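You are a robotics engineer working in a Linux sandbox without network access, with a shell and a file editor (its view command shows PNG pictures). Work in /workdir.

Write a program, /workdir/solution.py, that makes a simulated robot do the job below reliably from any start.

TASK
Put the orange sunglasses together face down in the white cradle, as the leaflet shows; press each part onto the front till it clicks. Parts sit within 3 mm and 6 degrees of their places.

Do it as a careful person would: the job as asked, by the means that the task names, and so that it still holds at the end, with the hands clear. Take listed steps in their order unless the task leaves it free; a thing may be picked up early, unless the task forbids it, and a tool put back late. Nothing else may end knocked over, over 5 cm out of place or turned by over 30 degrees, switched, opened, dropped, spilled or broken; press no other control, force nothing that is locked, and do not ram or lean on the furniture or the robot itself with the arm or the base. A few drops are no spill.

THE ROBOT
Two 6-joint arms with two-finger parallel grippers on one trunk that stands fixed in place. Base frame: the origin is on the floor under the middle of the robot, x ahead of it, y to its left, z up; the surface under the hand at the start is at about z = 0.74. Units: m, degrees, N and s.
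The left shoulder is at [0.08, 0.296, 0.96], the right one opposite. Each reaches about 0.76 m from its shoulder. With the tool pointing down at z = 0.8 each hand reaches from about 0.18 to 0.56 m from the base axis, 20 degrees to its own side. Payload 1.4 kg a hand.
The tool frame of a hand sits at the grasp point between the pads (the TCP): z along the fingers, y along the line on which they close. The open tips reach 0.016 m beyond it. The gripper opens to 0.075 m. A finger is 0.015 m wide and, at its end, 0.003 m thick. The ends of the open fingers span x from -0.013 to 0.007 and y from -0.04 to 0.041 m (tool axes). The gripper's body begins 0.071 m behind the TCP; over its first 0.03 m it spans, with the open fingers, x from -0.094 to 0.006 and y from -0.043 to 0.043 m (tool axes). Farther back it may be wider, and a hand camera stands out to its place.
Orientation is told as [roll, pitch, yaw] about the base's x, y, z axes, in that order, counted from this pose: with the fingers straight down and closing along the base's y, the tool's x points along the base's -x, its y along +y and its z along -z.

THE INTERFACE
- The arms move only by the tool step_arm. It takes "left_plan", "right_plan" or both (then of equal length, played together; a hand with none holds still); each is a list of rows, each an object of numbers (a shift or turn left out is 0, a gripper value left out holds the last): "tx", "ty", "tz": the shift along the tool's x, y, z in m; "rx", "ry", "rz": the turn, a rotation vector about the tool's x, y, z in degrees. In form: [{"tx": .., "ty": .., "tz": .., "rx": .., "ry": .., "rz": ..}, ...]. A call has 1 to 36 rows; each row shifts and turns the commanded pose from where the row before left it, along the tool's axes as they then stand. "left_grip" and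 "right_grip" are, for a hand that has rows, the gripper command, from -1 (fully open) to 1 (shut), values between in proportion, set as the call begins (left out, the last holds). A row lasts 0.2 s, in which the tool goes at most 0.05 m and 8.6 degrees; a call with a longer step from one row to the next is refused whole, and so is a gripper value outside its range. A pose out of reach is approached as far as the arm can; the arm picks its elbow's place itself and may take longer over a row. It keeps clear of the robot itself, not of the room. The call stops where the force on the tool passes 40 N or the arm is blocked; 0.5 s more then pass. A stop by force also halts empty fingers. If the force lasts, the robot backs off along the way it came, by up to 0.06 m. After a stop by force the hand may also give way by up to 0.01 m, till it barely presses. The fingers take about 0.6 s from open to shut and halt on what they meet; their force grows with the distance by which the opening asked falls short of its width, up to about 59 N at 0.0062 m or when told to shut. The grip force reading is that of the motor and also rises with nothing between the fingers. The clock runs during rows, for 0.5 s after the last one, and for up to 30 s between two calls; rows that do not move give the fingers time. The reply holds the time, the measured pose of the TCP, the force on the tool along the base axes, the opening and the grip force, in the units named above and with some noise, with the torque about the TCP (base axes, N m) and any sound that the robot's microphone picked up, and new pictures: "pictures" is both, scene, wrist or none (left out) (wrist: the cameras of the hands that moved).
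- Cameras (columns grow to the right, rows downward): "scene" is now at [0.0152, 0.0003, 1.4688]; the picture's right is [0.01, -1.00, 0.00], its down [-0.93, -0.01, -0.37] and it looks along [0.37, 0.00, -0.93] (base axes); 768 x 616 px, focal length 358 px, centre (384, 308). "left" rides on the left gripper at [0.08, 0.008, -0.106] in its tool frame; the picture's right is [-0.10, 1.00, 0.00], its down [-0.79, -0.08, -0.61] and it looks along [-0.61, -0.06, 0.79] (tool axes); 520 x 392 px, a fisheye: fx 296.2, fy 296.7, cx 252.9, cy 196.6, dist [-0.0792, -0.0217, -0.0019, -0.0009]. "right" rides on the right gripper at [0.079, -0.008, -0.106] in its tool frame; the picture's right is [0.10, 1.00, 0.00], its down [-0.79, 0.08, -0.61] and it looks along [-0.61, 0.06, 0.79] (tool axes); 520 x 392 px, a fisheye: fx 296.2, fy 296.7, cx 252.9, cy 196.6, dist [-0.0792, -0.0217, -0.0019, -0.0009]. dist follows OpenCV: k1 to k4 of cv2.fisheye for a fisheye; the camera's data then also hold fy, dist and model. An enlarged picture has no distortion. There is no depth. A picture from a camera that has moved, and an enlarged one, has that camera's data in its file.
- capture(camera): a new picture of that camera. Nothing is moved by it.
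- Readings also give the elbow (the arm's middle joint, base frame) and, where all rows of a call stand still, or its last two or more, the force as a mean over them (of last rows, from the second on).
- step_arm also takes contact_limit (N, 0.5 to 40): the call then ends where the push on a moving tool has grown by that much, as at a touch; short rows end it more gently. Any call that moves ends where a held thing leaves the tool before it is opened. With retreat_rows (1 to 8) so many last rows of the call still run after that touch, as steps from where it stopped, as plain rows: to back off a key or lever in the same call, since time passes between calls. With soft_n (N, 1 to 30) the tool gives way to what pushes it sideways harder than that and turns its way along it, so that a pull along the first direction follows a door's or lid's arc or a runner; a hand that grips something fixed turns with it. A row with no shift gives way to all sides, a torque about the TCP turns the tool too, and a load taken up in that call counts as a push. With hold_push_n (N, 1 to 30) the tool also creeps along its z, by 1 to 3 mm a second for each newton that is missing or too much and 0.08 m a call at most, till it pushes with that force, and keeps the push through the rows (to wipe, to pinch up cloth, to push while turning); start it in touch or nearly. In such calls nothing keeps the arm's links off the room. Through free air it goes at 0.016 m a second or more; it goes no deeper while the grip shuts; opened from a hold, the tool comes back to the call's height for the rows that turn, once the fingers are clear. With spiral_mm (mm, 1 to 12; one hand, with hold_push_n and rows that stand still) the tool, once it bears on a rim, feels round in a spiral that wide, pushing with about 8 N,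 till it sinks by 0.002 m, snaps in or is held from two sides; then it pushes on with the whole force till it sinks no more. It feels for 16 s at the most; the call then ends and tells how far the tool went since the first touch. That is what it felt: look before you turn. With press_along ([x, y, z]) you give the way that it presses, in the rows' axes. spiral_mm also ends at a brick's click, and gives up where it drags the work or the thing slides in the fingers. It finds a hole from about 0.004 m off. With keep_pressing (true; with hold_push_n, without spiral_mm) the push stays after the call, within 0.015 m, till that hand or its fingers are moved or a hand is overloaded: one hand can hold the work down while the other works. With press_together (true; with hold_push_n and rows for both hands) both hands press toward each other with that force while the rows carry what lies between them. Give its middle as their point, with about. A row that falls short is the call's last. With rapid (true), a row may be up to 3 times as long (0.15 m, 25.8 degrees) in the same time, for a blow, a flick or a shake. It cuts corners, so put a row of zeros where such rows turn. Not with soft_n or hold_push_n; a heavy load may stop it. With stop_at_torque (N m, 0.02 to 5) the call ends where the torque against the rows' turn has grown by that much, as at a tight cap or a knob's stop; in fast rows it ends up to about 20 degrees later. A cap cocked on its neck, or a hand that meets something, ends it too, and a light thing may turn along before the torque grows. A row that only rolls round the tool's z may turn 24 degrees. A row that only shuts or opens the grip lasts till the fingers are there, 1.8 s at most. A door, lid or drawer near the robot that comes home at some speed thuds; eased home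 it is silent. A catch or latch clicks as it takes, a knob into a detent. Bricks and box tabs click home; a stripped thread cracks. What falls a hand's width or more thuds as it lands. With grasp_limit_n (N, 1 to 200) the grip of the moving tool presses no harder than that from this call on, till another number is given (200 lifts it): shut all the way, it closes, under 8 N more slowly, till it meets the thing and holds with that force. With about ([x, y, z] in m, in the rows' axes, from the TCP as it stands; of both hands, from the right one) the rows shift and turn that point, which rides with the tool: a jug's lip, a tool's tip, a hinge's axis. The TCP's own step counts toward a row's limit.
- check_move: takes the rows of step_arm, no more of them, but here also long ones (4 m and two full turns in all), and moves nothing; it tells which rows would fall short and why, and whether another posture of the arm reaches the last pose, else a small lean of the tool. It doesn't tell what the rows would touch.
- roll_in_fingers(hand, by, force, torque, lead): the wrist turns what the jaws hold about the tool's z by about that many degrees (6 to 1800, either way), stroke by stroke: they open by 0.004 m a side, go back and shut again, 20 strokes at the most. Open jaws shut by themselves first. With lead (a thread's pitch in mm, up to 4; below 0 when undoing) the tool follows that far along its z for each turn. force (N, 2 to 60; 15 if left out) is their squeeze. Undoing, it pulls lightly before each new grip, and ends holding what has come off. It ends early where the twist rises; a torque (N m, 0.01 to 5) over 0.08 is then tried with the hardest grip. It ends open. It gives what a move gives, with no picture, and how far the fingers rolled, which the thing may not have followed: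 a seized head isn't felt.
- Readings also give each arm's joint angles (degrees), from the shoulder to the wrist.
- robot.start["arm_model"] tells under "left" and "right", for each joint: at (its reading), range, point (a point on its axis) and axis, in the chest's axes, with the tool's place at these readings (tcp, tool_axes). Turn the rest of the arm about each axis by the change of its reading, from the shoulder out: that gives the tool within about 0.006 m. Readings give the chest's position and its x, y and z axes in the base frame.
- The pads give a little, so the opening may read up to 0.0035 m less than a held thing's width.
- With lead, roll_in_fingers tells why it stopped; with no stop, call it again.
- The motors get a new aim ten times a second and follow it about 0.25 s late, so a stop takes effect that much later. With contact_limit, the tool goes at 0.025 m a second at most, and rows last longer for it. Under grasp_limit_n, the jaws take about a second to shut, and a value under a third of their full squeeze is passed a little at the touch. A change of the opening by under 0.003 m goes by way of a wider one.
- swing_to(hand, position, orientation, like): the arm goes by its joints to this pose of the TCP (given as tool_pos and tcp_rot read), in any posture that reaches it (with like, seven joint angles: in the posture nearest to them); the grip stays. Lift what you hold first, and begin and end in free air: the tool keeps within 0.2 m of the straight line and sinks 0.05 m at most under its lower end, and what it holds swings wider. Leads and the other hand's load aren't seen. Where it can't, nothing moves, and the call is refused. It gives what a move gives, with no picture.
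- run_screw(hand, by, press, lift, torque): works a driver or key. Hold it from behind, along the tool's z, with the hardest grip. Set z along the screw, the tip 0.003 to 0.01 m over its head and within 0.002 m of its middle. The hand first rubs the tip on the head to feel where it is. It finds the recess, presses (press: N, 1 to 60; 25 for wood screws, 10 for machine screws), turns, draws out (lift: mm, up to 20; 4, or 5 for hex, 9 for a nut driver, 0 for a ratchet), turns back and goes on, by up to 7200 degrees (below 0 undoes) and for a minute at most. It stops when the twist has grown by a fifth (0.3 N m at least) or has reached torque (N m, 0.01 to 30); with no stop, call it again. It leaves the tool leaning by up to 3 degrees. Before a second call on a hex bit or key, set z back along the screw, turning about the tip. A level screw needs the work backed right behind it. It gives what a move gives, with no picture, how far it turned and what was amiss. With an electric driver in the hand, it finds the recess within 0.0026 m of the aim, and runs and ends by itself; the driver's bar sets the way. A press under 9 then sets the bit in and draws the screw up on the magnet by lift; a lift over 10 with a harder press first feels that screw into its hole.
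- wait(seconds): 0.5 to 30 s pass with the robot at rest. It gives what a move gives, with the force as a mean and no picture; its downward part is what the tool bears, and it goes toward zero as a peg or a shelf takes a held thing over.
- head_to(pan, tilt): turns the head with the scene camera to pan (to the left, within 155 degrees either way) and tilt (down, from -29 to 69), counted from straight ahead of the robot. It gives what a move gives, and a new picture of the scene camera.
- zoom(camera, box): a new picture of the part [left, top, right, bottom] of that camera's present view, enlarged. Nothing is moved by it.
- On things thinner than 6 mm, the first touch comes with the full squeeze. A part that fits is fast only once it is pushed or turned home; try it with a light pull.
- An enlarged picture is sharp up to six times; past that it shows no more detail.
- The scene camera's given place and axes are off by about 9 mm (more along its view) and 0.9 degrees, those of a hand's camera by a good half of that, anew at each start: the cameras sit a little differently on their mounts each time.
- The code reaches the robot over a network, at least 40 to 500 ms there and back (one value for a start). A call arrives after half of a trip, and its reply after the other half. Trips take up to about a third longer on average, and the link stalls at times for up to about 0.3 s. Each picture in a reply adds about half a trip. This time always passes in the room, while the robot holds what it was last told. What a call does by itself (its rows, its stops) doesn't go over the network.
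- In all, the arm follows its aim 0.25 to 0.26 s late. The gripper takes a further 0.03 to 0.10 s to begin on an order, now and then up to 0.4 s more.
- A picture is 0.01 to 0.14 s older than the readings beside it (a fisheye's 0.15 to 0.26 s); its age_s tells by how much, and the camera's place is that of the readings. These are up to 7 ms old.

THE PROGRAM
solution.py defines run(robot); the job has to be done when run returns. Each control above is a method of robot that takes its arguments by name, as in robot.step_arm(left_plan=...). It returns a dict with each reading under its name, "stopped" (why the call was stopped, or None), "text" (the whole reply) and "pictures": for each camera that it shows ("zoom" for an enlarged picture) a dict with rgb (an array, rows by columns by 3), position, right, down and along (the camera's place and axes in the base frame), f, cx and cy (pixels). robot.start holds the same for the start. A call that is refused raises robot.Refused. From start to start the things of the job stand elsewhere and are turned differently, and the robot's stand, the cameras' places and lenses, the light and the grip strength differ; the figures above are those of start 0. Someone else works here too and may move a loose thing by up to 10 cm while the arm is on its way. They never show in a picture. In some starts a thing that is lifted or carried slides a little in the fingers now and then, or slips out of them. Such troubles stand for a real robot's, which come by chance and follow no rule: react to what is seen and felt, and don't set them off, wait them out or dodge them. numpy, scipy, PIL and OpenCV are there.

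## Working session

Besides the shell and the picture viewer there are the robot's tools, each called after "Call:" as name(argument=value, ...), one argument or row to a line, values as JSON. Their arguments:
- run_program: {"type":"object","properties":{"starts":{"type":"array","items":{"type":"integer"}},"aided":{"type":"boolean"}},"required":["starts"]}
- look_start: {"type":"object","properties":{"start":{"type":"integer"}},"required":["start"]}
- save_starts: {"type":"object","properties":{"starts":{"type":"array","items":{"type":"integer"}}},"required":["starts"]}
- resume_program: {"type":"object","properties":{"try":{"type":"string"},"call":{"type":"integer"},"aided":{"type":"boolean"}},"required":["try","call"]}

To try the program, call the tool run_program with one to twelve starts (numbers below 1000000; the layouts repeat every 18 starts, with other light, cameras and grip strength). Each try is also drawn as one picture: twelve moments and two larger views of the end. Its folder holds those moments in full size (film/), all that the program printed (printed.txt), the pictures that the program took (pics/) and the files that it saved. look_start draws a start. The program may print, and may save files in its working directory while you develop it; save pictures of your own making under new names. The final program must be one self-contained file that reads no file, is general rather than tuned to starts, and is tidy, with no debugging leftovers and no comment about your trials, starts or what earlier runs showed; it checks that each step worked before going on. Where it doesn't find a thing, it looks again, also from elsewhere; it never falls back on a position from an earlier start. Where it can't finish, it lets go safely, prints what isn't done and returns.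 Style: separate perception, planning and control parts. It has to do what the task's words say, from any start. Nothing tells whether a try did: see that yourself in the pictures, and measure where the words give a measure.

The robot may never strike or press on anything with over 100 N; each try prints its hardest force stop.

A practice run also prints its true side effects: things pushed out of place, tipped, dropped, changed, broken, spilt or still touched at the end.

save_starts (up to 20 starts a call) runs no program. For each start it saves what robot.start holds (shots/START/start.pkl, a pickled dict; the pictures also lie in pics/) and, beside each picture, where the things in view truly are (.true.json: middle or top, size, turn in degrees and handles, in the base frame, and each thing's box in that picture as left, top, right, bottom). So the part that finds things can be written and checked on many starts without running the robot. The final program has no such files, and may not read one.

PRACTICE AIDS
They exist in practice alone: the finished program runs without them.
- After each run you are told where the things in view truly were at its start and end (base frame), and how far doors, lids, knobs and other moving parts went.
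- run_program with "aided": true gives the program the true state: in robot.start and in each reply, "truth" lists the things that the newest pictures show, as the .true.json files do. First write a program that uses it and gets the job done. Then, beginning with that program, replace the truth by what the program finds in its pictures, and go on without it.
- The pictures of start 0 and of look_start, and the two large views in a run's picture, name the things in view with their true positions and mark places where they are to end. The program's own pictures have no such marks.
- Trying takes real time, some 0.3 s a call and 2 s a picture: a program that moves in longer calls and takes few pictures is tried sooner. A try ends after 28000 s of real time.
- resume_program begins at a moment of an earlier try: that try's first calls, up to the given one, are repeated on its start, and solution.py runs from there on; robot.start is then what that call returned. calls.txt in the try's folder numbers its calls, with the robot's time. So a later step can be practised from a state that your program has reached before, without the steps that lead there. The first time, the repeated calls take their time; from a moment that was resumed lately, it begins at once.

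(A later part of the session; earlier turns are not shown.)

View /workdir/pics/t1.png

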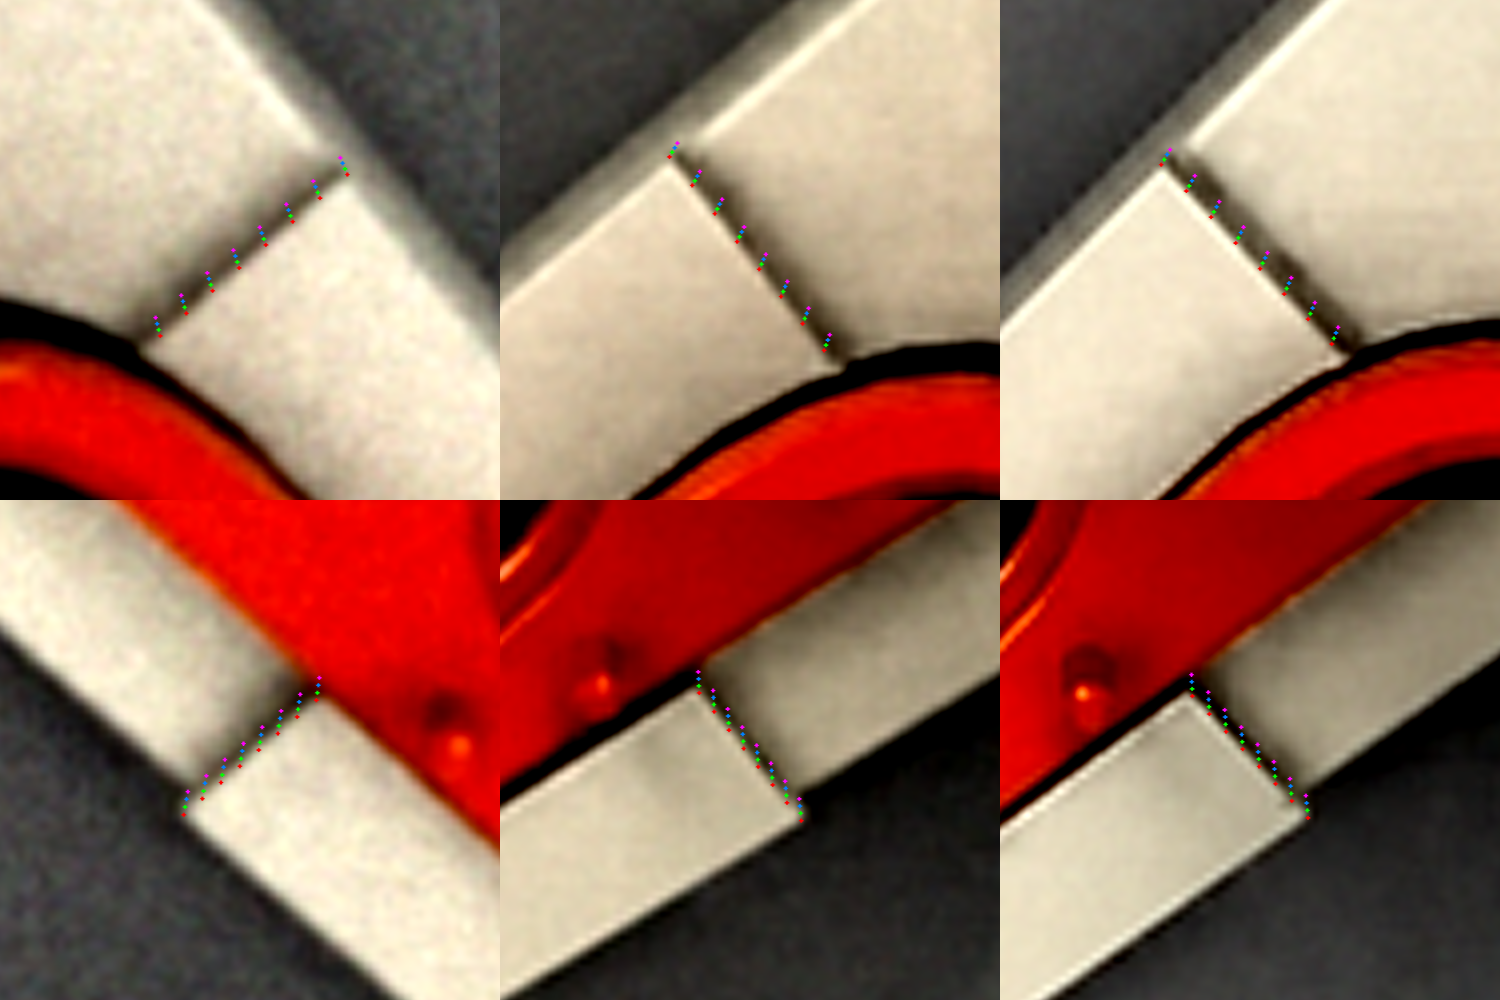

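```bash
cd /workdir && ls runs/017_start2/pics/*.png | sed 's/.*_//' | sort | uniq -c; ls runs/017_start2/pics/*.png | xargs -n1 basename | head -16 | tr '\n' ' '; for r in runs/*; do echo -n "$(basename $r):$(ls $r/pics | grep -c scene.png) "; done
```

```text
     23 left.png
     19 right.png
      9 scene.png
     65 zoom.png
000_left.png 000_right.png 000_scene.png 006_zoom.png 008_zoom.png 010_zoom.png 013_zoom.png 015_zoom.png 017_zoom.png 018_scene.png 019_zoom.png 020_zoom.png 021_zoom.png 024_right.png 025_right.png 026_right.png 002_start1:1 003_start0:1 004_start0:2 005_start0:1 006_start0:1 007_start0:1 008_start0:1 009_start0:4 009_start1:1 009_start10:1 009_start11:1 009_start2:1 009_start3:1 009_start4:1 009_start5:1 009_start6:1 009_start7:1 009_start8:1 009_start9:1 010_start0:3 011_start0:2 012_start0:2 013_start0:9 014_start0:1 014_start4:1 015_start0:1 016_start0:1 017_start0:7 017_start2:9 017_start4:8 017_start5:9 018_start0:1 xargs: basename: terminated by signal 13
```

```bash
cd /workdir && ls -la && wc -l src/*.py && cat build.sh && ls dev runs
```

```text
total 120
drwxr-xr-x  9 agent agent  4096 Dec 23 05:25 .
drwxr-xr-x 22 root  root   4096 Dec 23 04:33 ..
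drwxr-xr-x  2 agent agent  4096 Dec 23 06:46 __pycache__
-rwxr-xr-x  1 agent agent   303 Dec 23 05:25 build.sh
drwxr-xr-x  3 agent agent  4096 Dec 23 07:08 dev
drwxr-xr-x  2 agent agent  4096 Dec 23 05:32 pics
drwxr-xr-x 34 agent agent  4096 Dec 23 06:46 runs
drwxr-xr-x 20 agent agent  4096 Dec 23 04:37 shots
-rw-r--r--  1 agent agent 75520 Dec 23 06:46 solution.py
drwxr-xr-x  2 agent agent  4096 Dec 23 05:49 src
drwxr-xr-x  3 agent agent  4096 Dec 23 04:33 start0
-rw-r--r--  1 agent agent   526 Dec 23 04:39 tile.py
   70 src/00_head.py
  122 src/10_shapes.py
   88 src/15_things.py
  230 src/20_track.py
  155 src/30_scene.py
  150 src/35_eye.py
   84 src/40_chain.py
  194 src/45_plan.py
  122 src/50_hand.py
  236 src/60_job.py
 1451 total
#!/bin/bash
# usage: build.sh [experiment.py] | build.sh final
cd /workdir
if [ "$1" = final ]; then cat src/*.py > solution.py
elif [ -n "$1" ]; then cat src/[0-8]*.py "$1" dev/hook.py > solution.py
else cat src/*.py dev/hook.py > solution.py; fi
python3 -m py_compile solution.py && wc -l solution.py
dev:
an1.py
an2.py
an3.py
an4.py
an5.py
an6.py
bar.pkl
base0.py
col.py
cradle.pkl
cradles.pkl
ed.py
exp1.py
exp2.py
exp3.py
exp4.py
fit2.py
fit3.py
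fit4.py
fit_front.py
fits.py
front.pkl
hook.py
lens.pkl
lib.py
models.py
pad.pkl
reach.py
reach2.py
rect.py
sheet.py
show.sh
src_017
t2.py
t3.py
t4.py
t5.py
t6.py
t_scene.py
temple.pkl

runs:
002_start1
003_start0
004_start0
005_start0
006_start0
007_start0
008_start0
009_start0
009_start1
009_start10
009_start11
009_start2
009_start3
009_start4
009_start5
009_start6
009_start7
009_start8
009_start9
010_start0
011_start0
012_start0
013_start0
014_start0
014_start4
015_start0
016_start0
017_start0
017_start2
017_start4
017_start5
018_start0
```

```bash
cd /workdir && cat src/00_head.py src/10_shapes.py src/15_things.py
```

```text
"""Assembles the orange sunglasses in the white cradle, in the order of the leaflet."""

import cv2
import numpy as np
from scipy.spatial.transform import Rotation

MM = 0.001
UP = np.array([0.0, 0.0, 1.0])


# ======================================================================================
# Geometry: poses are 4 x 4 matrices, lengths metres, angles degrees
# ======================================================================================

def pose(rotation=None, position=(0, 0, 0)):
    matrix = np.eye(4)
    if rotation is not None:
        matrix[:3, :3] = rotation
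    matrix[:3, 3] = position
    return matrix


def shift(x=0.0, y=0.0, z=0.0):
    return pose(None, (x, y, z))


def turn(axis, degrees):
    return pose(Rotation.from_euler(axis, degrees, degrees=True).as_matrix())


def inverse(matrix):
    return pose(matrix[:3, :3].T, -matrix[:3, :3].T @ matrix[:3, 3])


def apply(matrix, points):
    return np.asarray(points) @ matrix[:3, :3].T + matrix[:3, 3]


def rotation_vector(matrix):
    return Rotation.from_matrix(matrix[:3, :3]).as_rotvec()


def angle_of(matrix):
    return np.degrees(np.linalg.norm(rotation_vector(matrix)))


def yaw_of(matrix):
    return np.degrees(np.arctan2(matrix[1, 0], matrix[0, 0]))


def tilt_of(matrix):
    return np.degrees(np.arccos(np.clip(matrix[2, 2], -1, 1)))


def to_twist(matrix):
    """The six numbers of a small motion: shift (m) and rotation vector (radians)."""
    return np.r_[matrix[:3, 3], rotation_vector(matrix)]


def from_twist(twist):
    return pose(Rotation.from_rotvec(twist[3:]).as_matrix(), twist[:3])


def unit(vectors):
    return vectors / np.maximum(np.linalg.norm(vectors, axis=-1, keepdims=True), 1e-12)


def wrap(degrees, period=360.0):
    return (degrees + period / 2) % period - period / 2


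# ======================================================================================
# Perception: shapes of the things (outlines in millimetres, counter-clockwise)
# ======================================================================================

def oval(half_x, half_y, power, x=0.0, y=0.0, count=40):
    """A superellipse."""
    angle = np.arange(count) * 2 * np.pi / count
    cos, sin = np.cos(angle), np.sin(angle)
    return np.c_[x + half_x * np.sign(cos) * np.abs(cos) ** (2 / power),
                 y + half_y * np.sign(sin) * np.abs(sin) ** (2 / power)]


def grown(outline, by):
    """A smooth outline moved outward by a distance."""
    along = unit(np.roll(outline, -1, 0) - np.roll(outline, 1, 0))
    return outline + by * along[:, ::-1] * [1, -1]


def arc(x, y, radius, start, end, count=5):
    angle = np.radians(np.linspace(start, end, count))
    return np.c_[x + radius * np.cos(angle), y + radius * np.sin(angle)]


def box(half_x, half_y, radius=0.0, x=0.0, y=0.0):
    corners = [arc(x + sx * (half_x - radius), y + sy * (half_y - radius), radius,
                   90 * i, 90 * i + 90, 5 if radius else 1)
               for i, (sx, sy) in enumerate([(1, 1), (-1, 1), (-1, -1), (1, -1)])]
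    return np.vstack(corners)


def mirrored(half):
    """A whole outline from its right half, given from the bottom to the top."""
    return np.vstack([half, half[::-1] * [-1, 1]])


class Prism:
    """An outline, with or without holes, drawn out from one height to another."""

    def __init__(self, outline, low, high, holes=(), top=None, place=np.eye(4)):
        def ring(flat, height):
            return apply(place, np.c_[flat, np.full(len(flat), height)] * MM)

        self.axis = place[:3, 2]
        self.rings = [(ring(outline, low), ring(outline if top is None else top, high))]
        self.rings += [(ring(hole[::-1], low), ring(hole[::-1], high)) for hole in holes]

    def edges(self):
        """Yields the edges' starts and ends, the normals of their two faces, and if they bound a hole."""
        for number, (low, high) in enumerate(self.rings):
            next_low, next_high = np.roll(low, -1, 0), np.roll(high, -1, 0)
            wall = unit(np.cross(next_low - low, high - low))
            lid, inner = np.tile(self.axis, (len(low), 1)), np.full(len(low), number > 0)
            yield high, next_high, wall, lid, inner
            yield low, next_low, wall, -lid, inner
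            yield low, high, wall, np.roll(wall, 1, 0), inner


class Shape:
    """A solid made of prisms, with points strewn along its edges.

    Its contour is the silhouette or, with lids_only, the rim of its top faces. Of a thing that
    is sunk into another, the outer edges count only above a height.
    """

    def __init__(self, prisms, tone, bevel=0.0, spacing=1.0, lids_only=False, above=-1.0):
        self.prisms, self.tone, self.lids_only = prisms, tone, lids_only
        self.bevel = bevel * MM
        groups = [edge for prism in prisms
                  for i, edge in enumerate(prism.edges()) if i % 3 == 0 or not lids_only]
        start, end, first, second, inner = (np.concatenate(column) for column in zip(*groups))
        length = np.linalg.norm(end - start, axis=1)
        counts = np.maximum(1, np.round(length / (spacing * MM))).astype(int)
        index = np.repeat(np.arange(len(start)), counts)
        part = np.concatenate([(np.arange(n) + 0.5) / n for n in counts])[:, None]
        self.first, self.second = first[index], second[index]
        self.tangents = unit(end - start)[index]
        inward = (self.first + self.second) / (1.001 + np.sum(self.first * self.second, 1))[:, None]
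        self.points = start[index] * (1 - part) + end[index] * part - self.bevel * inward
        self.exposed = inner[index] | (self.points[:, 2] > above * MM)
        self.middle = (self.points.min(0) + self.points.max(0)) / 2

    def draw(self, view, place, mask=None):
        """Fills the shape's silhouette into a mask; place is its pose in the camera's frame."""
        mask = np.zeros(view.size[::-1], np.uint8) if mask is None else mask
        for prism in self.prisms:
            rings = [[np.round(np.clip(view.project(apply(place, ring)), -9e3, 9e3) * 8).astype(np.int32)
                      for ring in pair] for pair in prism.rings]
            for level in (1,) if self.lids_only else (0, 1):
                cv2.fillPoly(mask, [pair[level] for pair in rings], 1, shift=3)
            if not self.lids_only:
                for low, high in rings:
                    for wall in np.stack([low, np.roll(low, -1, 0), np.roll(high, -1, 0), high], 1):
                        cv2.fillConvexPoly(mask, wall, 1, shift=3)
        return mask

    def contour_points(self, place, chosen):
        """The chosen edge points in the camera's frame, with the contour's outward normals."""
        points = apply(place, self.points[chosen])
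        outward = (self.first if self.lids_only else self.first + self.second)[chosen] @ place[:3, :3].T
        normals = unit(np.cross(self.tangents[chosen] @ place[:3, :3].T, points))
        normals *= np.sign(np.sum(normals * outward, 1))[:, None]
        return points + self.bevel * normals, normals

    def contour(self, view, place, hidden=None):
        """Indices of the edge points that lie on the contour and in sight."""
        if self.lids_only:
            chosen = np.arange(len(self.points))
        else:
            sight = self.points - inverse(place)[:3, 3]
            grazed = np.sum(self.first * sight, 1) * np.sum(self.second * sight, 1) < 0
            chosen = np.flatnonzero(grazed & self.exposed)
        points, normals = self.contour_points(place, chosen)
        pixels, across = view.project_edges(points, normals)
        inside = view.contains(pixels, 4) & (points[:, 2] > 0.02)
        chosen, pixels, across = chosen[inside], pixels[inside], across[inside]
        reach = 2.2 + 0.5 * self.bevel * view.focal / points[inside, 2:]
        clear = view.lookup(self.draw(view, place), pixels + across * reach) == 0
        if hidden is not None:
            clear &= view.lookup(hidden, pixels) == 0
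        return chosen[clear]



TABLE_Z = 0.74
SIDES = (1, -1)
LENS_X, WALL_Z, LEDGE_Z, FACE_Z, SOCKET_Z, PEG, TANG = 34.5, 2.0, 3.1, 5.1, 14.2, 5.8, 9.0
LEAFLET_WIDTH, LEAFLET_DEPTH, LEAFLET_HEIGHT = 0.42, 0.193, 0.265


def front_outline(margin=0.0):
    """The outline of the front; its origin lies between the lenses, its y points to the brow."""
    rim = oval(30.75 + margin, 25.36 + margin, 2.6, LENS_X)
    end = [[64.9 + margin, 7.1 - margin], [73.5 + margin, 7.1 - margin],
           [73.5 + margin, 23 + margin], [66 + margin, 23 + margin]]
    return mirrored(np.vstack([[[3.5 - margin, 2.1 - margin]], rim[20:], rim[:1], end,
                               arc(59, 24.15, 7 + margin, 0, 90)]))


def front_shape(empty_rims=SIDES, above=-1.0, place=np.eye(4)):
    """The front, with holes in the rims that have no lens."""
    solids = [(front_outline(), 0, FACE_Z, [oval(26.4, 20.9, 2.8, side * LENS_X) for side in empty_rims])]
    for side in empty_rims:
        solids.append((oval(27, 21.5, 2.8, side * LENS_X), 0, LEDGE_Z, [oval(24, 18.5, 2.9, side * LENS_X)]))
    for side in SIDES:
        solids.append((box(6.05, 7.95, 0, side * 67.45, 15.05), 0, SOCKET_Z))
        solids.append((oval(1.8, 1.8, 2, side * 22, 26, 12), FACE_Z, FACE_Z + PEG))
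    return Shape([Prism(*solid, place=place) for solid in solids], "orange", 0.7, above=above)


def cradle_shape():
    """The two walls of the cradle, in the frame of the front that lies in it."""
    slot, near, far = 18.1, -39.8, 46.0
    pocket = front_outline(1.09)
    pocket = pocket[:len(pocket) // 2]
    pocket = pocket[pocket[:, 0] > slot + 1]
    wall = np.vstack([[[slot, near]], arc(80, near + 7.9, 7.9, -90, 0), arc(80, far - 7.9, 7.9, 0, 90),
                      [[slot, far], [slot, pocket[-1, 1]]], pocket[::-1], [[slot, -23.0]]])
    return Shape([Prism(wall, 0, WALL_Z), Prism(wall[::-1] * [-1, 1], 0, WALL_Z)], "white", lids_only=True)


def pad_shape():
    top = mirrored(np.vstack([[[3.2, -7.45]], arc(8.73, -18.38, 2.06, -163, 17, 7), [[6.45, -4]],
                              arc(4.55, 5.6, 1.9, 0, 90)]))
    return Shape([Prism(top, 7, 13), Prism(box(6.45, 7.5, 1.9), 0, 7)], "cream", 0.5, 0.6)


def temple_shape():
    """A temple on end; its origin lies on the shoulder above the tang, its hook points to -y."""
    outline = np.array([[5.7, 0], [3.26, 92.4], [-17.1, 129.6], [-24.1, 125.7], [-3.26, 90.7], [-5.7, 0]])
    on_edge = pose([[0, 0, 1], [1, 0, 0], [0, 1, 0]])
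    return Shape([Prism(outline, -2.5, 2.5, place=on_edge)], "orange", 0.6)


def finger_shape(opening, whole=False):
    """The fingertips in the tool's frame or, if whole, all of the gripper that its camera sees."""
    levels = [(-30, 1.37, 15.29), (-11.18, 0.21, 7.71), (16, 0, 2.85)]  # height, inner and outer face
    prisms = []
    if whole:
        levels.insert(0, (-58, 1.4, 30))
        prisms.append(Prism(box(53, 70, 0, -41), -100, -54))
    for side in SIDES:
        def section(z, inner, outer):
            far, inner, outer = -4.07 - 0.94 * (16 - z), opening / 2 / MM + inner, opening / 2 / MM + outer
            return np.array([[far, inner], [7, inner], [7, outer], [far, outer]])[::side] * [1, side]

        prisms += [Prism(section(*low), low[0], high[0], top=section(*high))
                   for low, high in zip(levels, levels[1:])]
    return Shape(prisms, "black", 0.1, 0.7)


def lens_shape(above=-1.0):
    return Shape([Prism(oval(26, 20.5, 2.8), 0, 4)], "green", 0.7, above=above)


class Kind:
    """A sort of thing: its shape, the heights above the table at which it rests, and its symmetry."""

    def __init__(self, name, shape, rests, period=360, seated_shape=None):
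        self.name, self.shape, self.period = name, shape, period
        self.seated_shape = seated_shape or shape
        self.rests = [TABLE_Z + rest * MM for rest in rests]


CRADLE = Kind("cradle", cradle_shape(), [22])
FRONT = Kind("front", front_shape(), [24, 0], seated_shape=front_shape(above=WALL_Z + 0.5))
LENS = Kind("lens", lens_shape(), [24, 0], 180, lens_shape(above=2.0))
PAD = Kind("nose pad", pad_shape(), [0])
BAR = Kind("brow bar", Shape([Prism(box(42.5, 4.5, 4.4), 0, 12)], "black", 0.7), [0], 180)
TEMPLE = Kind("temple", temple_shape(), [20])
```

```bash
cd /workdir && cat src/20_track.py src/30_scene.py
```

```text
# ======================================================================================
# Perception: pictures, and fitting a shape to them
# ======================================================================================

GREY = 130.0  # pictures are balanced so that the table has this level in each colour


def creaminess(red, green, blue):
    warmth = cv2.GaussianBlur((red - blue) / (red + blue + 10), (0, 0), 1.3)
    return 8 * np.minimum(warmth, 0.1) - 2.5 * np.maximum(warmth - 0.2, 0)


TONES = {  # each is high on a thing of that colour and low around it
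    "orange": lambda r, g, b: np.maximum((r - b) / (r + b + 20), 0),
    "green": lambda r, g, b: 1.5 * np.maximum((g - r) / (g + r + 20), -0.05),
    "black": lambda r, g, b: -0.5 * np.log(r + g + b + 25),
    "white": lambda r, g, b: 0.8 * np.log(g + 2 * b + 40),
    "cream": creaminess,
}
EDGE_WEIGHT = 0.3  # neighbouring edge points err together, so each counts for less than one
SWELL = 0.00015


class View:
    """A picture with its camera's data."""

    def __init__(self, picture, balance=1.0):
        self.rgb = np.float32(picture["rgb"] * np.asarray(balance))
        self.size = self.rgb.shape[1::-1]
        axes = np.array([picture["right"], picture["down"], picture["along"]]).T
        self.camera = pose(Rotation.from_matrix(axes).as_matrix(), picture["position"])
        self.focal = picture["f"]
        self.scale = np.array([picture["f"], picture.get("fy", picture["f"])])
        self.centre = np.array([picture["cx"], picture["cy"]]) - 0.5
        self.fisheye = picture.get("dist") if picture.get("model") == "fisheye" else None
        self._tones = {}

    def tone(self, name):
        if name not in self._tones:
            smooth = cv2.GaussianBlur(self.rgb, (0, 0), 0.7)
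            self._tones[name] = TONES[name](*cv2.split(smooth)).astype(np.float32)
        return self._tones[name]

    def project(self, points):
        """Pixels of points that are given in the camera's frame."""
        if self.fisheye is None:
            return self.centre + self.scale * points[..., :2] / np.maximum(points[..., 2:], 0.005)
        radius = np.linalg.norm(points[..., :2], axis=-1, keepdims=True)
        angle = np.minimum(np.arctan2(radius, points[..., 2:]), 1.3)
        bent = angle * np.polyval(np.r_[self.fisheye[::-1], 1], angle ** 2)
        return self.centre + self.scale * points[..., :2] * bent / np.maximum(radius, 1e-9)

    def project_edges(self, points, normals):
        """Pixels of contour points, and the directions across the contour there."""
        pixels = self.project(points)
        along = unit(self.project(points + 1e-4 * np.cross(normals, unit(points))) - pixels)
        across = along[:, ::-1] * [1, -1]
        outward = self.project(points + 1e-4 * normals) - pixels
        return pixels, across * np.sign(np.sum(across * outward, 1))[:, None]

    def ray(self, pixel):
        """The direction, in the camera's frame, in which a pixel looks."""
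        flat = (np.asarray(pixel, float) - self.centre) / self.scale
        if self.fisheye is None:
            return unit(np.r_[flat, 1.0])
        angles = np.linspace(0, 1.3, 131)
        bent = angles * np.polyval(np.r_[self.fisheye[::-1], 1], angles ** 2)
        angle = np.interp(np.linalg.norm(flat), bent, angles)
        return np.r_[unit(flat) * np.sin(angle), np.cos(angle)]

    def on_plane(self, pixels, height):
        """Where the rays through pixels meet a level plane, in the base frame."""
        rays = np.array([self.ray(pixel) for pixel in np.reshape(pixels, (-1, 2))]) @ self.camera[:3, :3].T
        return self.camera[:3, 3] + rays * (height - self.camera[2, 3]) / np.minimum(rays[:, 2:], -0.05)

    def box_around(self, points, margin, least):
        """A square part of the picture that holds points of the camera's frame."""
        pixels = np.clip(self.project(points), 0, self.size)
        low, high = pixels.min(0), pixels.max(0)
        half = max((high - low).max() / 2 + margin * self.focal / np.linalg.norm(points.mean(0)), least / 2)
        half = min(half, min(self.size) / 2)
        middle = np.clip((low + high) / 2, half, np.array(self.size) - half)
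        return [float(value) for value in np.r_[middle - half, middle + half]]

    def balance(self):
        """The gains that would turn the table in this picture grey."""
        grid = np.stack(np.meshgrid(np.linspace(0.3, 0.55, 25), np.linspace(-0.3, 0.3, 60), TABLE_Z), -1)
        pixels = self.project(apply(inverse(self.camera), grid.reshape(-1, 3)))
        colours = self.lookup(cv2.blur(self.rgb, (3, 3)), pixels[self.contains(pixels, 20)])
        light = colours.sum(1)
        plain = colours[np.abs(light / np.median(light) - 1) < 0.15]
        return GREY * 3 / np.median(light) / np.median(plain / plain.mean(1, keepdims=True), 0)

    def contains(self, pixels, margin=0):
        return np.all((pixels >= margin) & (pixels <= np.array(self.size) - 1 - margin), axis=-1)

    def lookup(self, image, pixels):
        column, row = np.clip(np.round(pixels), 0, np.array(self.size) - 1).astype(int).T
        return image[row, column]


def widened(mask, pixels):
    return cv2.dilate(mask, cv2.getStructuringElement(cv2.MORPH_ELLIPSE, (2 * int(pixels) + 1,) * 2))


def profiles(image, pixels, across, reach):
    """The image along short lines that cross a contour from within."""
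    steps = np.arange(-reach, reach + 1, dtype=np.float32)[None, :, None]
    total = 0
    for side in (-1.2, 0.0, 1.2):
        grid = ((pixels + side * across[:, ::-1] * [1, -1])[:, None] + steps * across[:, None]).astype(np.float32)
        total = total + cv2.remap(image, grid, None, cv2.INTER_LINEAR, borderMode=cv2.BORDER_REPLICATE)
    return total / 3


def find_edges(view, tone, pixels, across, reach):
    """How far outward of each contour point the picture's edge lies, and how strong it is."""
    line = profiles(view.tone(tone), pixels, across, reach + 2)
    drop = line[:, :-2] - line[:, 2:]
    steps = np.arange(-reach, reach + 1)
    peaks = np.where((drop[:, 1:-1] >= drop[:, :-2]) & (drop[:, 1:-1] >= drop[:, 2:]), drop[:, 1:-1], 0)
    best = np.argmax(peaks * np.exp(-0.5 * (steps / reach) ** 2), 1)
    strength = np.maximum(peaks[np.arange(len(best)), best], 0)
    offset = steps[best].astype(float)
    colours = profiles(view.rgb, pixels + across * offset[:, None], across, 3)
    contrast = colours[:, :2].mean(1) - colours[:, -2:].mean(1)
    slope = np.maximum(np.einsum("nsc,nc->ns", colours[:, :-1] - colours[:, 1:], contrast), 0) ** 2
    offset += slope @ np.arange(-2.5, 3) / np.maximum(slope.sum(1), 1e-6)
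    return offset, strength


class Fit:
    """A shape's pose in a camera's frame, with how well the pictures bear it out."""

    def __init__(self, place, support=0.0, count=0, information=np.zeros((6, 6))):
        self.place, self.support, self.count, self.information = place, support, count, information


def match_contour(shape, view, place, hidden, reach, swell):
    """Edge offsets (pixels), their weights, and their derivatives by the shape's motion and swelling."""
    chosen = shape.contour(view, place, hidden)
    if len(chosen) == 0:
        return np.zeros(0), np.zeros(0), np.zeros((0, 7))
    points, normals = shape.contour_points(place, chosen)
    points = points + swell * normals
    pixels, across = view.project_edges(points, normals)
    offset, strength = find_edges(view, shape.tone, pixels, across, reach)
    gain = np.sum((view.project(points + 1e-4 * normals) - pixels) * across, 1) / 1e-4
    local = normals @ place[:3, :3]
    slopes = np.c_[local, np.cross(shape.points[chosen], local), np.ones(len(chosen))] * gain[:, None]
    return offset, np.clip(strength / 0.12, 0, 1) * (strength > 0.025), slopes


def refine(sights, place, prior, slack, reaches=(8, 5, 3, 3, 2)):
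    """Moves a thing till its contour lies on the edges in pictures that were taken from one spot.

    Each sight is a shape, a view and a mask of what is hidden in it. The pose is drawn toward
    prior within slack: three lengths and three angles (radians) in the thing's frame. Blur and
    glare make things look a little fatter or leaner, so each sight may also swell.
    """
    pull = np.diag(np.r_[slack, [SWELL] * len(sights)] ** -2.0)
    swells = np.zeros(len(sights))
    for reach in reaches:
        matches = [match_contour(shape, view, place, hidden, reach, swell)
                   for (shape, view, hidden), swell in zip(sights, swells)]
        offset, trust, slopes = (np.concatenate(column) for column in zip(*matches))
        owners = np.repeat(np.eye(len(sights)), [len(match[0]) for match in matches], 0)
        slopes = np.c_[slopes[:, :6], slopes[:, 6:] * owners]
        drift, step = np.r_[to_twist(inverse(place) @ prior), -swells], np.zeros(len(pull))
        for width in (reach, reach / 2, reach / 3, reach / 4):
            weight = EDGE_WEIGHT * trust / (1 + ((offset - slopes @ step) / width) ** 2) ** 2 / max(1, reach / 3)
            information = slopes.T @ (slopes * weight[:, None])
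            step = np.linalg.solve(information + pull, slopes.T @ (weight * offset) + pull @ drift)
        place = place @ from_twist(step[:6])
        swells = np.clip(swells + step[6:], -3 * SWELL, 3 * SWELL)
    agreeing = (np.abs(offset - slopes @ step) < 1.3) & (trust > 0)
    fit = Fit(place, agreeing.sum() / max(len(offset), 1), int(agreeing.sum()), information[:6, :6])
    note(None, fit, swells)
    return fit


def turned_about_middle(shape, yaw):
    return shift(*shape.middle) @ turn("z", yaw) @ shift(*-shape.middle)


def search(shape, view, place, span, yaws=(0,), hidden=None, keep=1):
    """The best poses when the shape slides over the picture by up to span pixels and turns."""
    shrink = max(1.0, span / 30)
    tone = view.tone(shape.tone)
    tone = cv2.resize(cv2.GaussianBlur(tone, (0, 0), 0.6 * shrink), None, fx=1 / shrink, fy=1 / shrink,
                      interpolation=cv2.INTER_AREA)
    slope = np.dstack(np.gradient(tone)[::-1])
    slope /= np.linalg.norm(slope, axis=2, keepdims=True) + 0.04
    cells = int(np.ceil(span / shrink))
    slope = np.pad(slope, ((cells + 1, cells + 1), (cells + 1, cells + 1), (0, 0)))
    found = []
    for yaw in yaws:
        turned = place @ turned_about_middle(shape, yaw)
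        chosen = shape.contour(view, turned, hidden)
        chosen = chosen[::max(1, len(chosen) // 120)]
        if len(chosen) < 8:
            continue
        pixels, across = view.project_edges(*shape.contour_points(turned, chosen))
        corners = np.round((pixels + 0.5) / shrink + 0.5).astype(int)
        score = -sum(slope[row:row + 2 * cells + 1, column:column + 2 * cells + 1] @ normal
                     for (column, row), normal in zip(corners, across.astype(np.float32))) / len(chosen)
        moved = (np.array(np.unravel_index(np.argmax(score), score.shape))[::-1] - cells) * shrink
        middle = apply(turned, shape.middle)
        swing = np.cross(unit(middle), view.ray(view.project(middle) + moved))
        found.append((score.max(), from_twist(np.r_[0, 0, 0, swing]) @ turned))
    return [candidate for _, candidate in sorted(found, key=lambda item: -item[0])[:keep]]


def acquire(sights, place, span, yaws, slack, keep=3, level=False):
    """The best fit within span (metres) of a pose, at any of these turns about its z.

    A level thing is sought in the pose's own plane, another at the pose's distance.
    """
    shape, view, hidden = sights[0]
    middle = apply(place, shape.middle)
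    fits = []
    for candidate in search(shape, view, place, span * view.focal / np.linalg.norm(middle), yaws, hidden, keep):
        moved = apply(candidate, shape.middle)
        if level:
            moved *= (middle @ place[:3, 2]) / (moved @ place[:3, 2])
        turned = place @ turn("z", yaw_of(inverse(place) @ candidate) * (len(yaws) > 1))
        prior = shift(*moved) @ pose(turned[:3, :3]) @ shift(*-shape.middle)
        fits.append(refine(sights, prior, prior, slack, (16, 12, 8, 5, 3, 3, 2)))
    return max(fits, key=lambda fit: fit.support * fit.count, default=Fit(place))

# ======================================================================================
# Perception: finding the things with the scene camera
# ======================================================================================

WORK_AREA = np.array([[0.08, -0.62], [0.85, 0.58]])


def colour_masks(view):
    """Masks of each tone, from strict to lenient."""
    red, green, blue = cv2.split(cv2.GaussianBlur(view.rgb, (0, 0), 0.6) / np.float32(GREY))
    light = (red + green + blue) / 3
    around = cv2.medianBlur(np.clip(light * 100, 1, 255).astype(np.uint8), 61) / 100
    warmth = (red - blue) / (red + blue + 0.1)
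    greenness = (green - red) / (green + red + 0.1)
    smooth = cv2.GaussianBlur(light, (0, 0), 1.2)
    flat = np.hypot(*np.gradient(smooth)) < 0.02 * around
    plain = np.maximum(np.abs(cv2.blur(warmth, (5, 5))), np.abs(cv2.blur(greenness, (5, 5)))) < 0.06
    return {"bare": flat & plain & (np.abs(smooth - around) < 0.12 * around) & (around > 0.55),
            "orange": [warmth > level for level in (0.5, 0.35, 0.2, 0.1)],
            "green": [greenness > level for level in (0.25, 0.12)],
            "black": [(light < level * around) & (greenness < 0.12) & (warmth < 0.2) for level in (0.45, 0.65)],
            "white": [(light > level * around) & (warmth < 0.15) for level in (1.2, 1.12, 1.06)],
            "cream": [(light > level * around) & (warmth < 0.15) for level in (1.2, 1.12, 1.06)],
            "paper": [(light > 0.9) & (warmth < 0.15) & (cv2.GaussianBlur(warmth, (0, 0), 1.5) > level)
                      for level in (0.025, 0.015, 0.035)]}


def hulls(mask, least_area):
    outlines = cv2.findContours(mask.astype(np.uint8), cv2.RETR_EXTERNAL, cv2.CHAIN_APPROX_SIMPLE)[0]
    found = [cv2.convexHull(outline) for outline in outlines]
    return sorted((hull for hull in found if cv2.contourArea(hull) >= least_area), key=cv2.contourArea)[::-1]


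def extent(points):
    """The middle, the length and width, and the heading of the least rectangle round points."""
    middle, size, heading = cv2.minAreaRect(np.float32(points[:, :2] / MM))
    return np.array(middle) * MM, np.sort(size)[::-1] * MM, heading + 90 * (size[1] > size[0])


def in_work_area(point):
    return bool(np.all((point[:2] > WORK_AREA[0]) & (point[:2] < WORK_AREA[1])))


def find_leaflet(view, masks):
    """The pose of the leaflet's foot, with y pointing behind it, and its outline in the picture."""
    for mask in masks["paper"]:
        for hull in hulls(cv2.morphologyEx(mask.astype(np.uint8), cv2.MORPH_OPEN, np.ones((5, 5))), 4000):
            corners = view.on_plane(cv2.approxPolyDP(hull, 0.03 * cv2.arcLength(hull, True), True), TABLE_Z)
            near = corners[np.argsort(corners[:, 0])[:2]]
            left, right = near[np.argsort(-near[:, 1])]
            if abs(np.linalg.norm(right - left) - LEAFLET_WIDTH) < 0.04 and in_work_area((left + right) / 2):
                heading = np.degrees(np.arctan2(*(right - left)[1::-1]))
                return shift(*(left + right) / 2) @ turn("z", heading), hull
    return None, None


def size_seen(view, kind, place, height):
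    """The length and width of a thing's outline when that is cast on a level plane."""
    pixels = view.project(apply(inverse(view.camera) @ place, kind.shape.points[::4]))
    return extent(view.on_plane(cv2.convexHull(np.float32(pixels)), height))[1]


def candidates(view, masks, kind, height):
    """Level poses at which a blob has about this kind's colour and size, the likeliest first."""
    middle_z = height + kind.shape.middle[2]
    rated = []
    for mask in masks[kind.shape.tone]:
        for hull in hulls(mask, 8):
            middle, size, heading = extent(view.on_plane(hull, middle_z))
            place = shift(*middle, middle_z) @ turn("z", heading) @ shift(*-kind.shape.middle)
            if in_work_area(middle):
                misfit = [np.abs(np.log((size + 0.012) / (size_seen(view, kind, option, middle_z) + 0.01)))
                          for option in (place, place @ turned_about_middle(kind.shape, 90))]
                rated.append((np.min(misfit @ np.array([1.5, 1.0])), place))
    return [place for misfit, place in sorted(rated, key=lambda item: item[0]) if misfit < 0.9]


def middle_of(kind, place):
    return apply(place, kind.shape.middle)


class Scene:
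    """What the head's camera sees of the table."""

    def __init__(self, robot):
        self.robot = robot
        self.view = self.balance = self.masks = self.leaflet = self.leaflet_outline = None

    def look(self, pan=0.0, tilt=57.0):
        picture = self.robot.head_to(pan=pan, tilt=tilt)["pictures"]["scene"]
        self.balance = View(picture).balance()
        self.view = View(picture, self.balance)
        self.masks = colour_masks(self.view)
        leaflet, self.leaflet_outline = find_leaflet(self.view, self.masks)
        self.leaflet = self.leaflet if leaflet is None else leaflet

    def printed(self, point):
        """Whether what seems to be at a point is a picture on the leaflet."""
        if self.leaflet_outline is None:
            return False
        pixel = self.view.project(apply(inverse(self.view.camera), point))
        _, behind, above = apply(inverse(self.leaflet), point)
        return (cv2.pointPolygonTest(self.leaflet_outline, tuple(map(float, pixel)), False) > 0
                and behind > above * LEAFLET_DEPTH / 2 / LEAFLET_HEIGHT - 0.01)

    def shows(self, kind, place):
        """Whether the picture has a kind's colour where such a thing is thought to be."""
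        pixels = self.view.project(apply(inverse(self.view.camera) @ place, kind.shape.points))
        return self.view.lookup(widened(np.uint8(self.masks[kind.shape.tone][-1]), 3), pixels).mean() > 0.8

    def free_spots(self, radius, count=12):
        """Points on the table, well spread, with nothing but bare table within a radius."""
        cell = 0.004
        grid = np.stack(np.meshgrid(np.arange(0.15, 0.65, cell), np.arange(-0.45, 0.45, cell), TABLE_Z), -1)[:, :, 0]
        pixels = self.view.project(apply(inverse(self.view.camera), grid.reshape(-1, 3)))
        bare = self.view.lookup(self.masks["bare"], pixels) & self.view.contains(pixels, 4)
        bare = np.pad(np.uint8(bare).reshape(grid.shape[:2]), 1)
        room = cell * cv2.distanceTransform(bare, cv2.DIST_L2, 5)[1:-1, 1:-1]
        spots = []
        for point in sorted(grid[room > radius], key=lambda point: np.hypot(point[0] - 0.36, 0.5 * point[1])):
            if len(spots) < count and all(np.linalg.norm(point - spot) > 0.06 for spot in spots):
                spots.append(point)
        return spots

    def enlarge(self, points, margin):
        box = self.view.box_around(apply(inverse(self.view.camera), points), margin, 104)
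        return View(self.robot.zoom(camera="scene", box=box)["pictures"]["zoom"], self.balance)

    def confirm(self, kind, guess):
        """The pose of a thing near a guess, by an enlarged picture, or None."""
        view = self.enlarge(apply(guess, kind.shape.points), 0.03)
        fit = acquire([(kind.shape, view, None)], inverse(view.camera) @ guess, 0.025,
                      np.arange(0, kind.period, 7.5), (0.03, 0.03, 0.02, 0.015, 0.015, 0.3))
        if fit.support < 0.6:
            return None
        seen = view.camera @ fit.place
        height = min(kind.rests, key=lambda rest: abs(rest - seen[2, 3]) + 0.008 * (rest != kind.rests[0]))
        middle = view.on_plane(view.project(middle_of(kind, fit.place)), height + kind.shape.middle[2])[0]
        return shift(*middle) @ turn("z", yaw_of(seen)) @ shift(*-kind.shape.middle)

    def find(self, kind, count=1, ignore=lambda point: False):
        """The poses of up to so many things of a kind."""
        found, tried = [], []
        for guess in candidates(self.view, self.masks, kind, kind.rests[0]):
            middle = middle_of(kind, guess)
            if len(found) == count or len(tried) >= count + 4:
                break
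            if self.printed(middle) or ignore(middle) or any(np.linalg.norm(middle - at) < 0.02 for at in tried):
                continue
            tried.append(middle)
            place = self.confirm(kind, guess)
            if place is not None and all(np.linalg.norm(place[:3, 3] - at[:3, 3]) > 0.02 for at in found):
                found.append(place)
        return found
```

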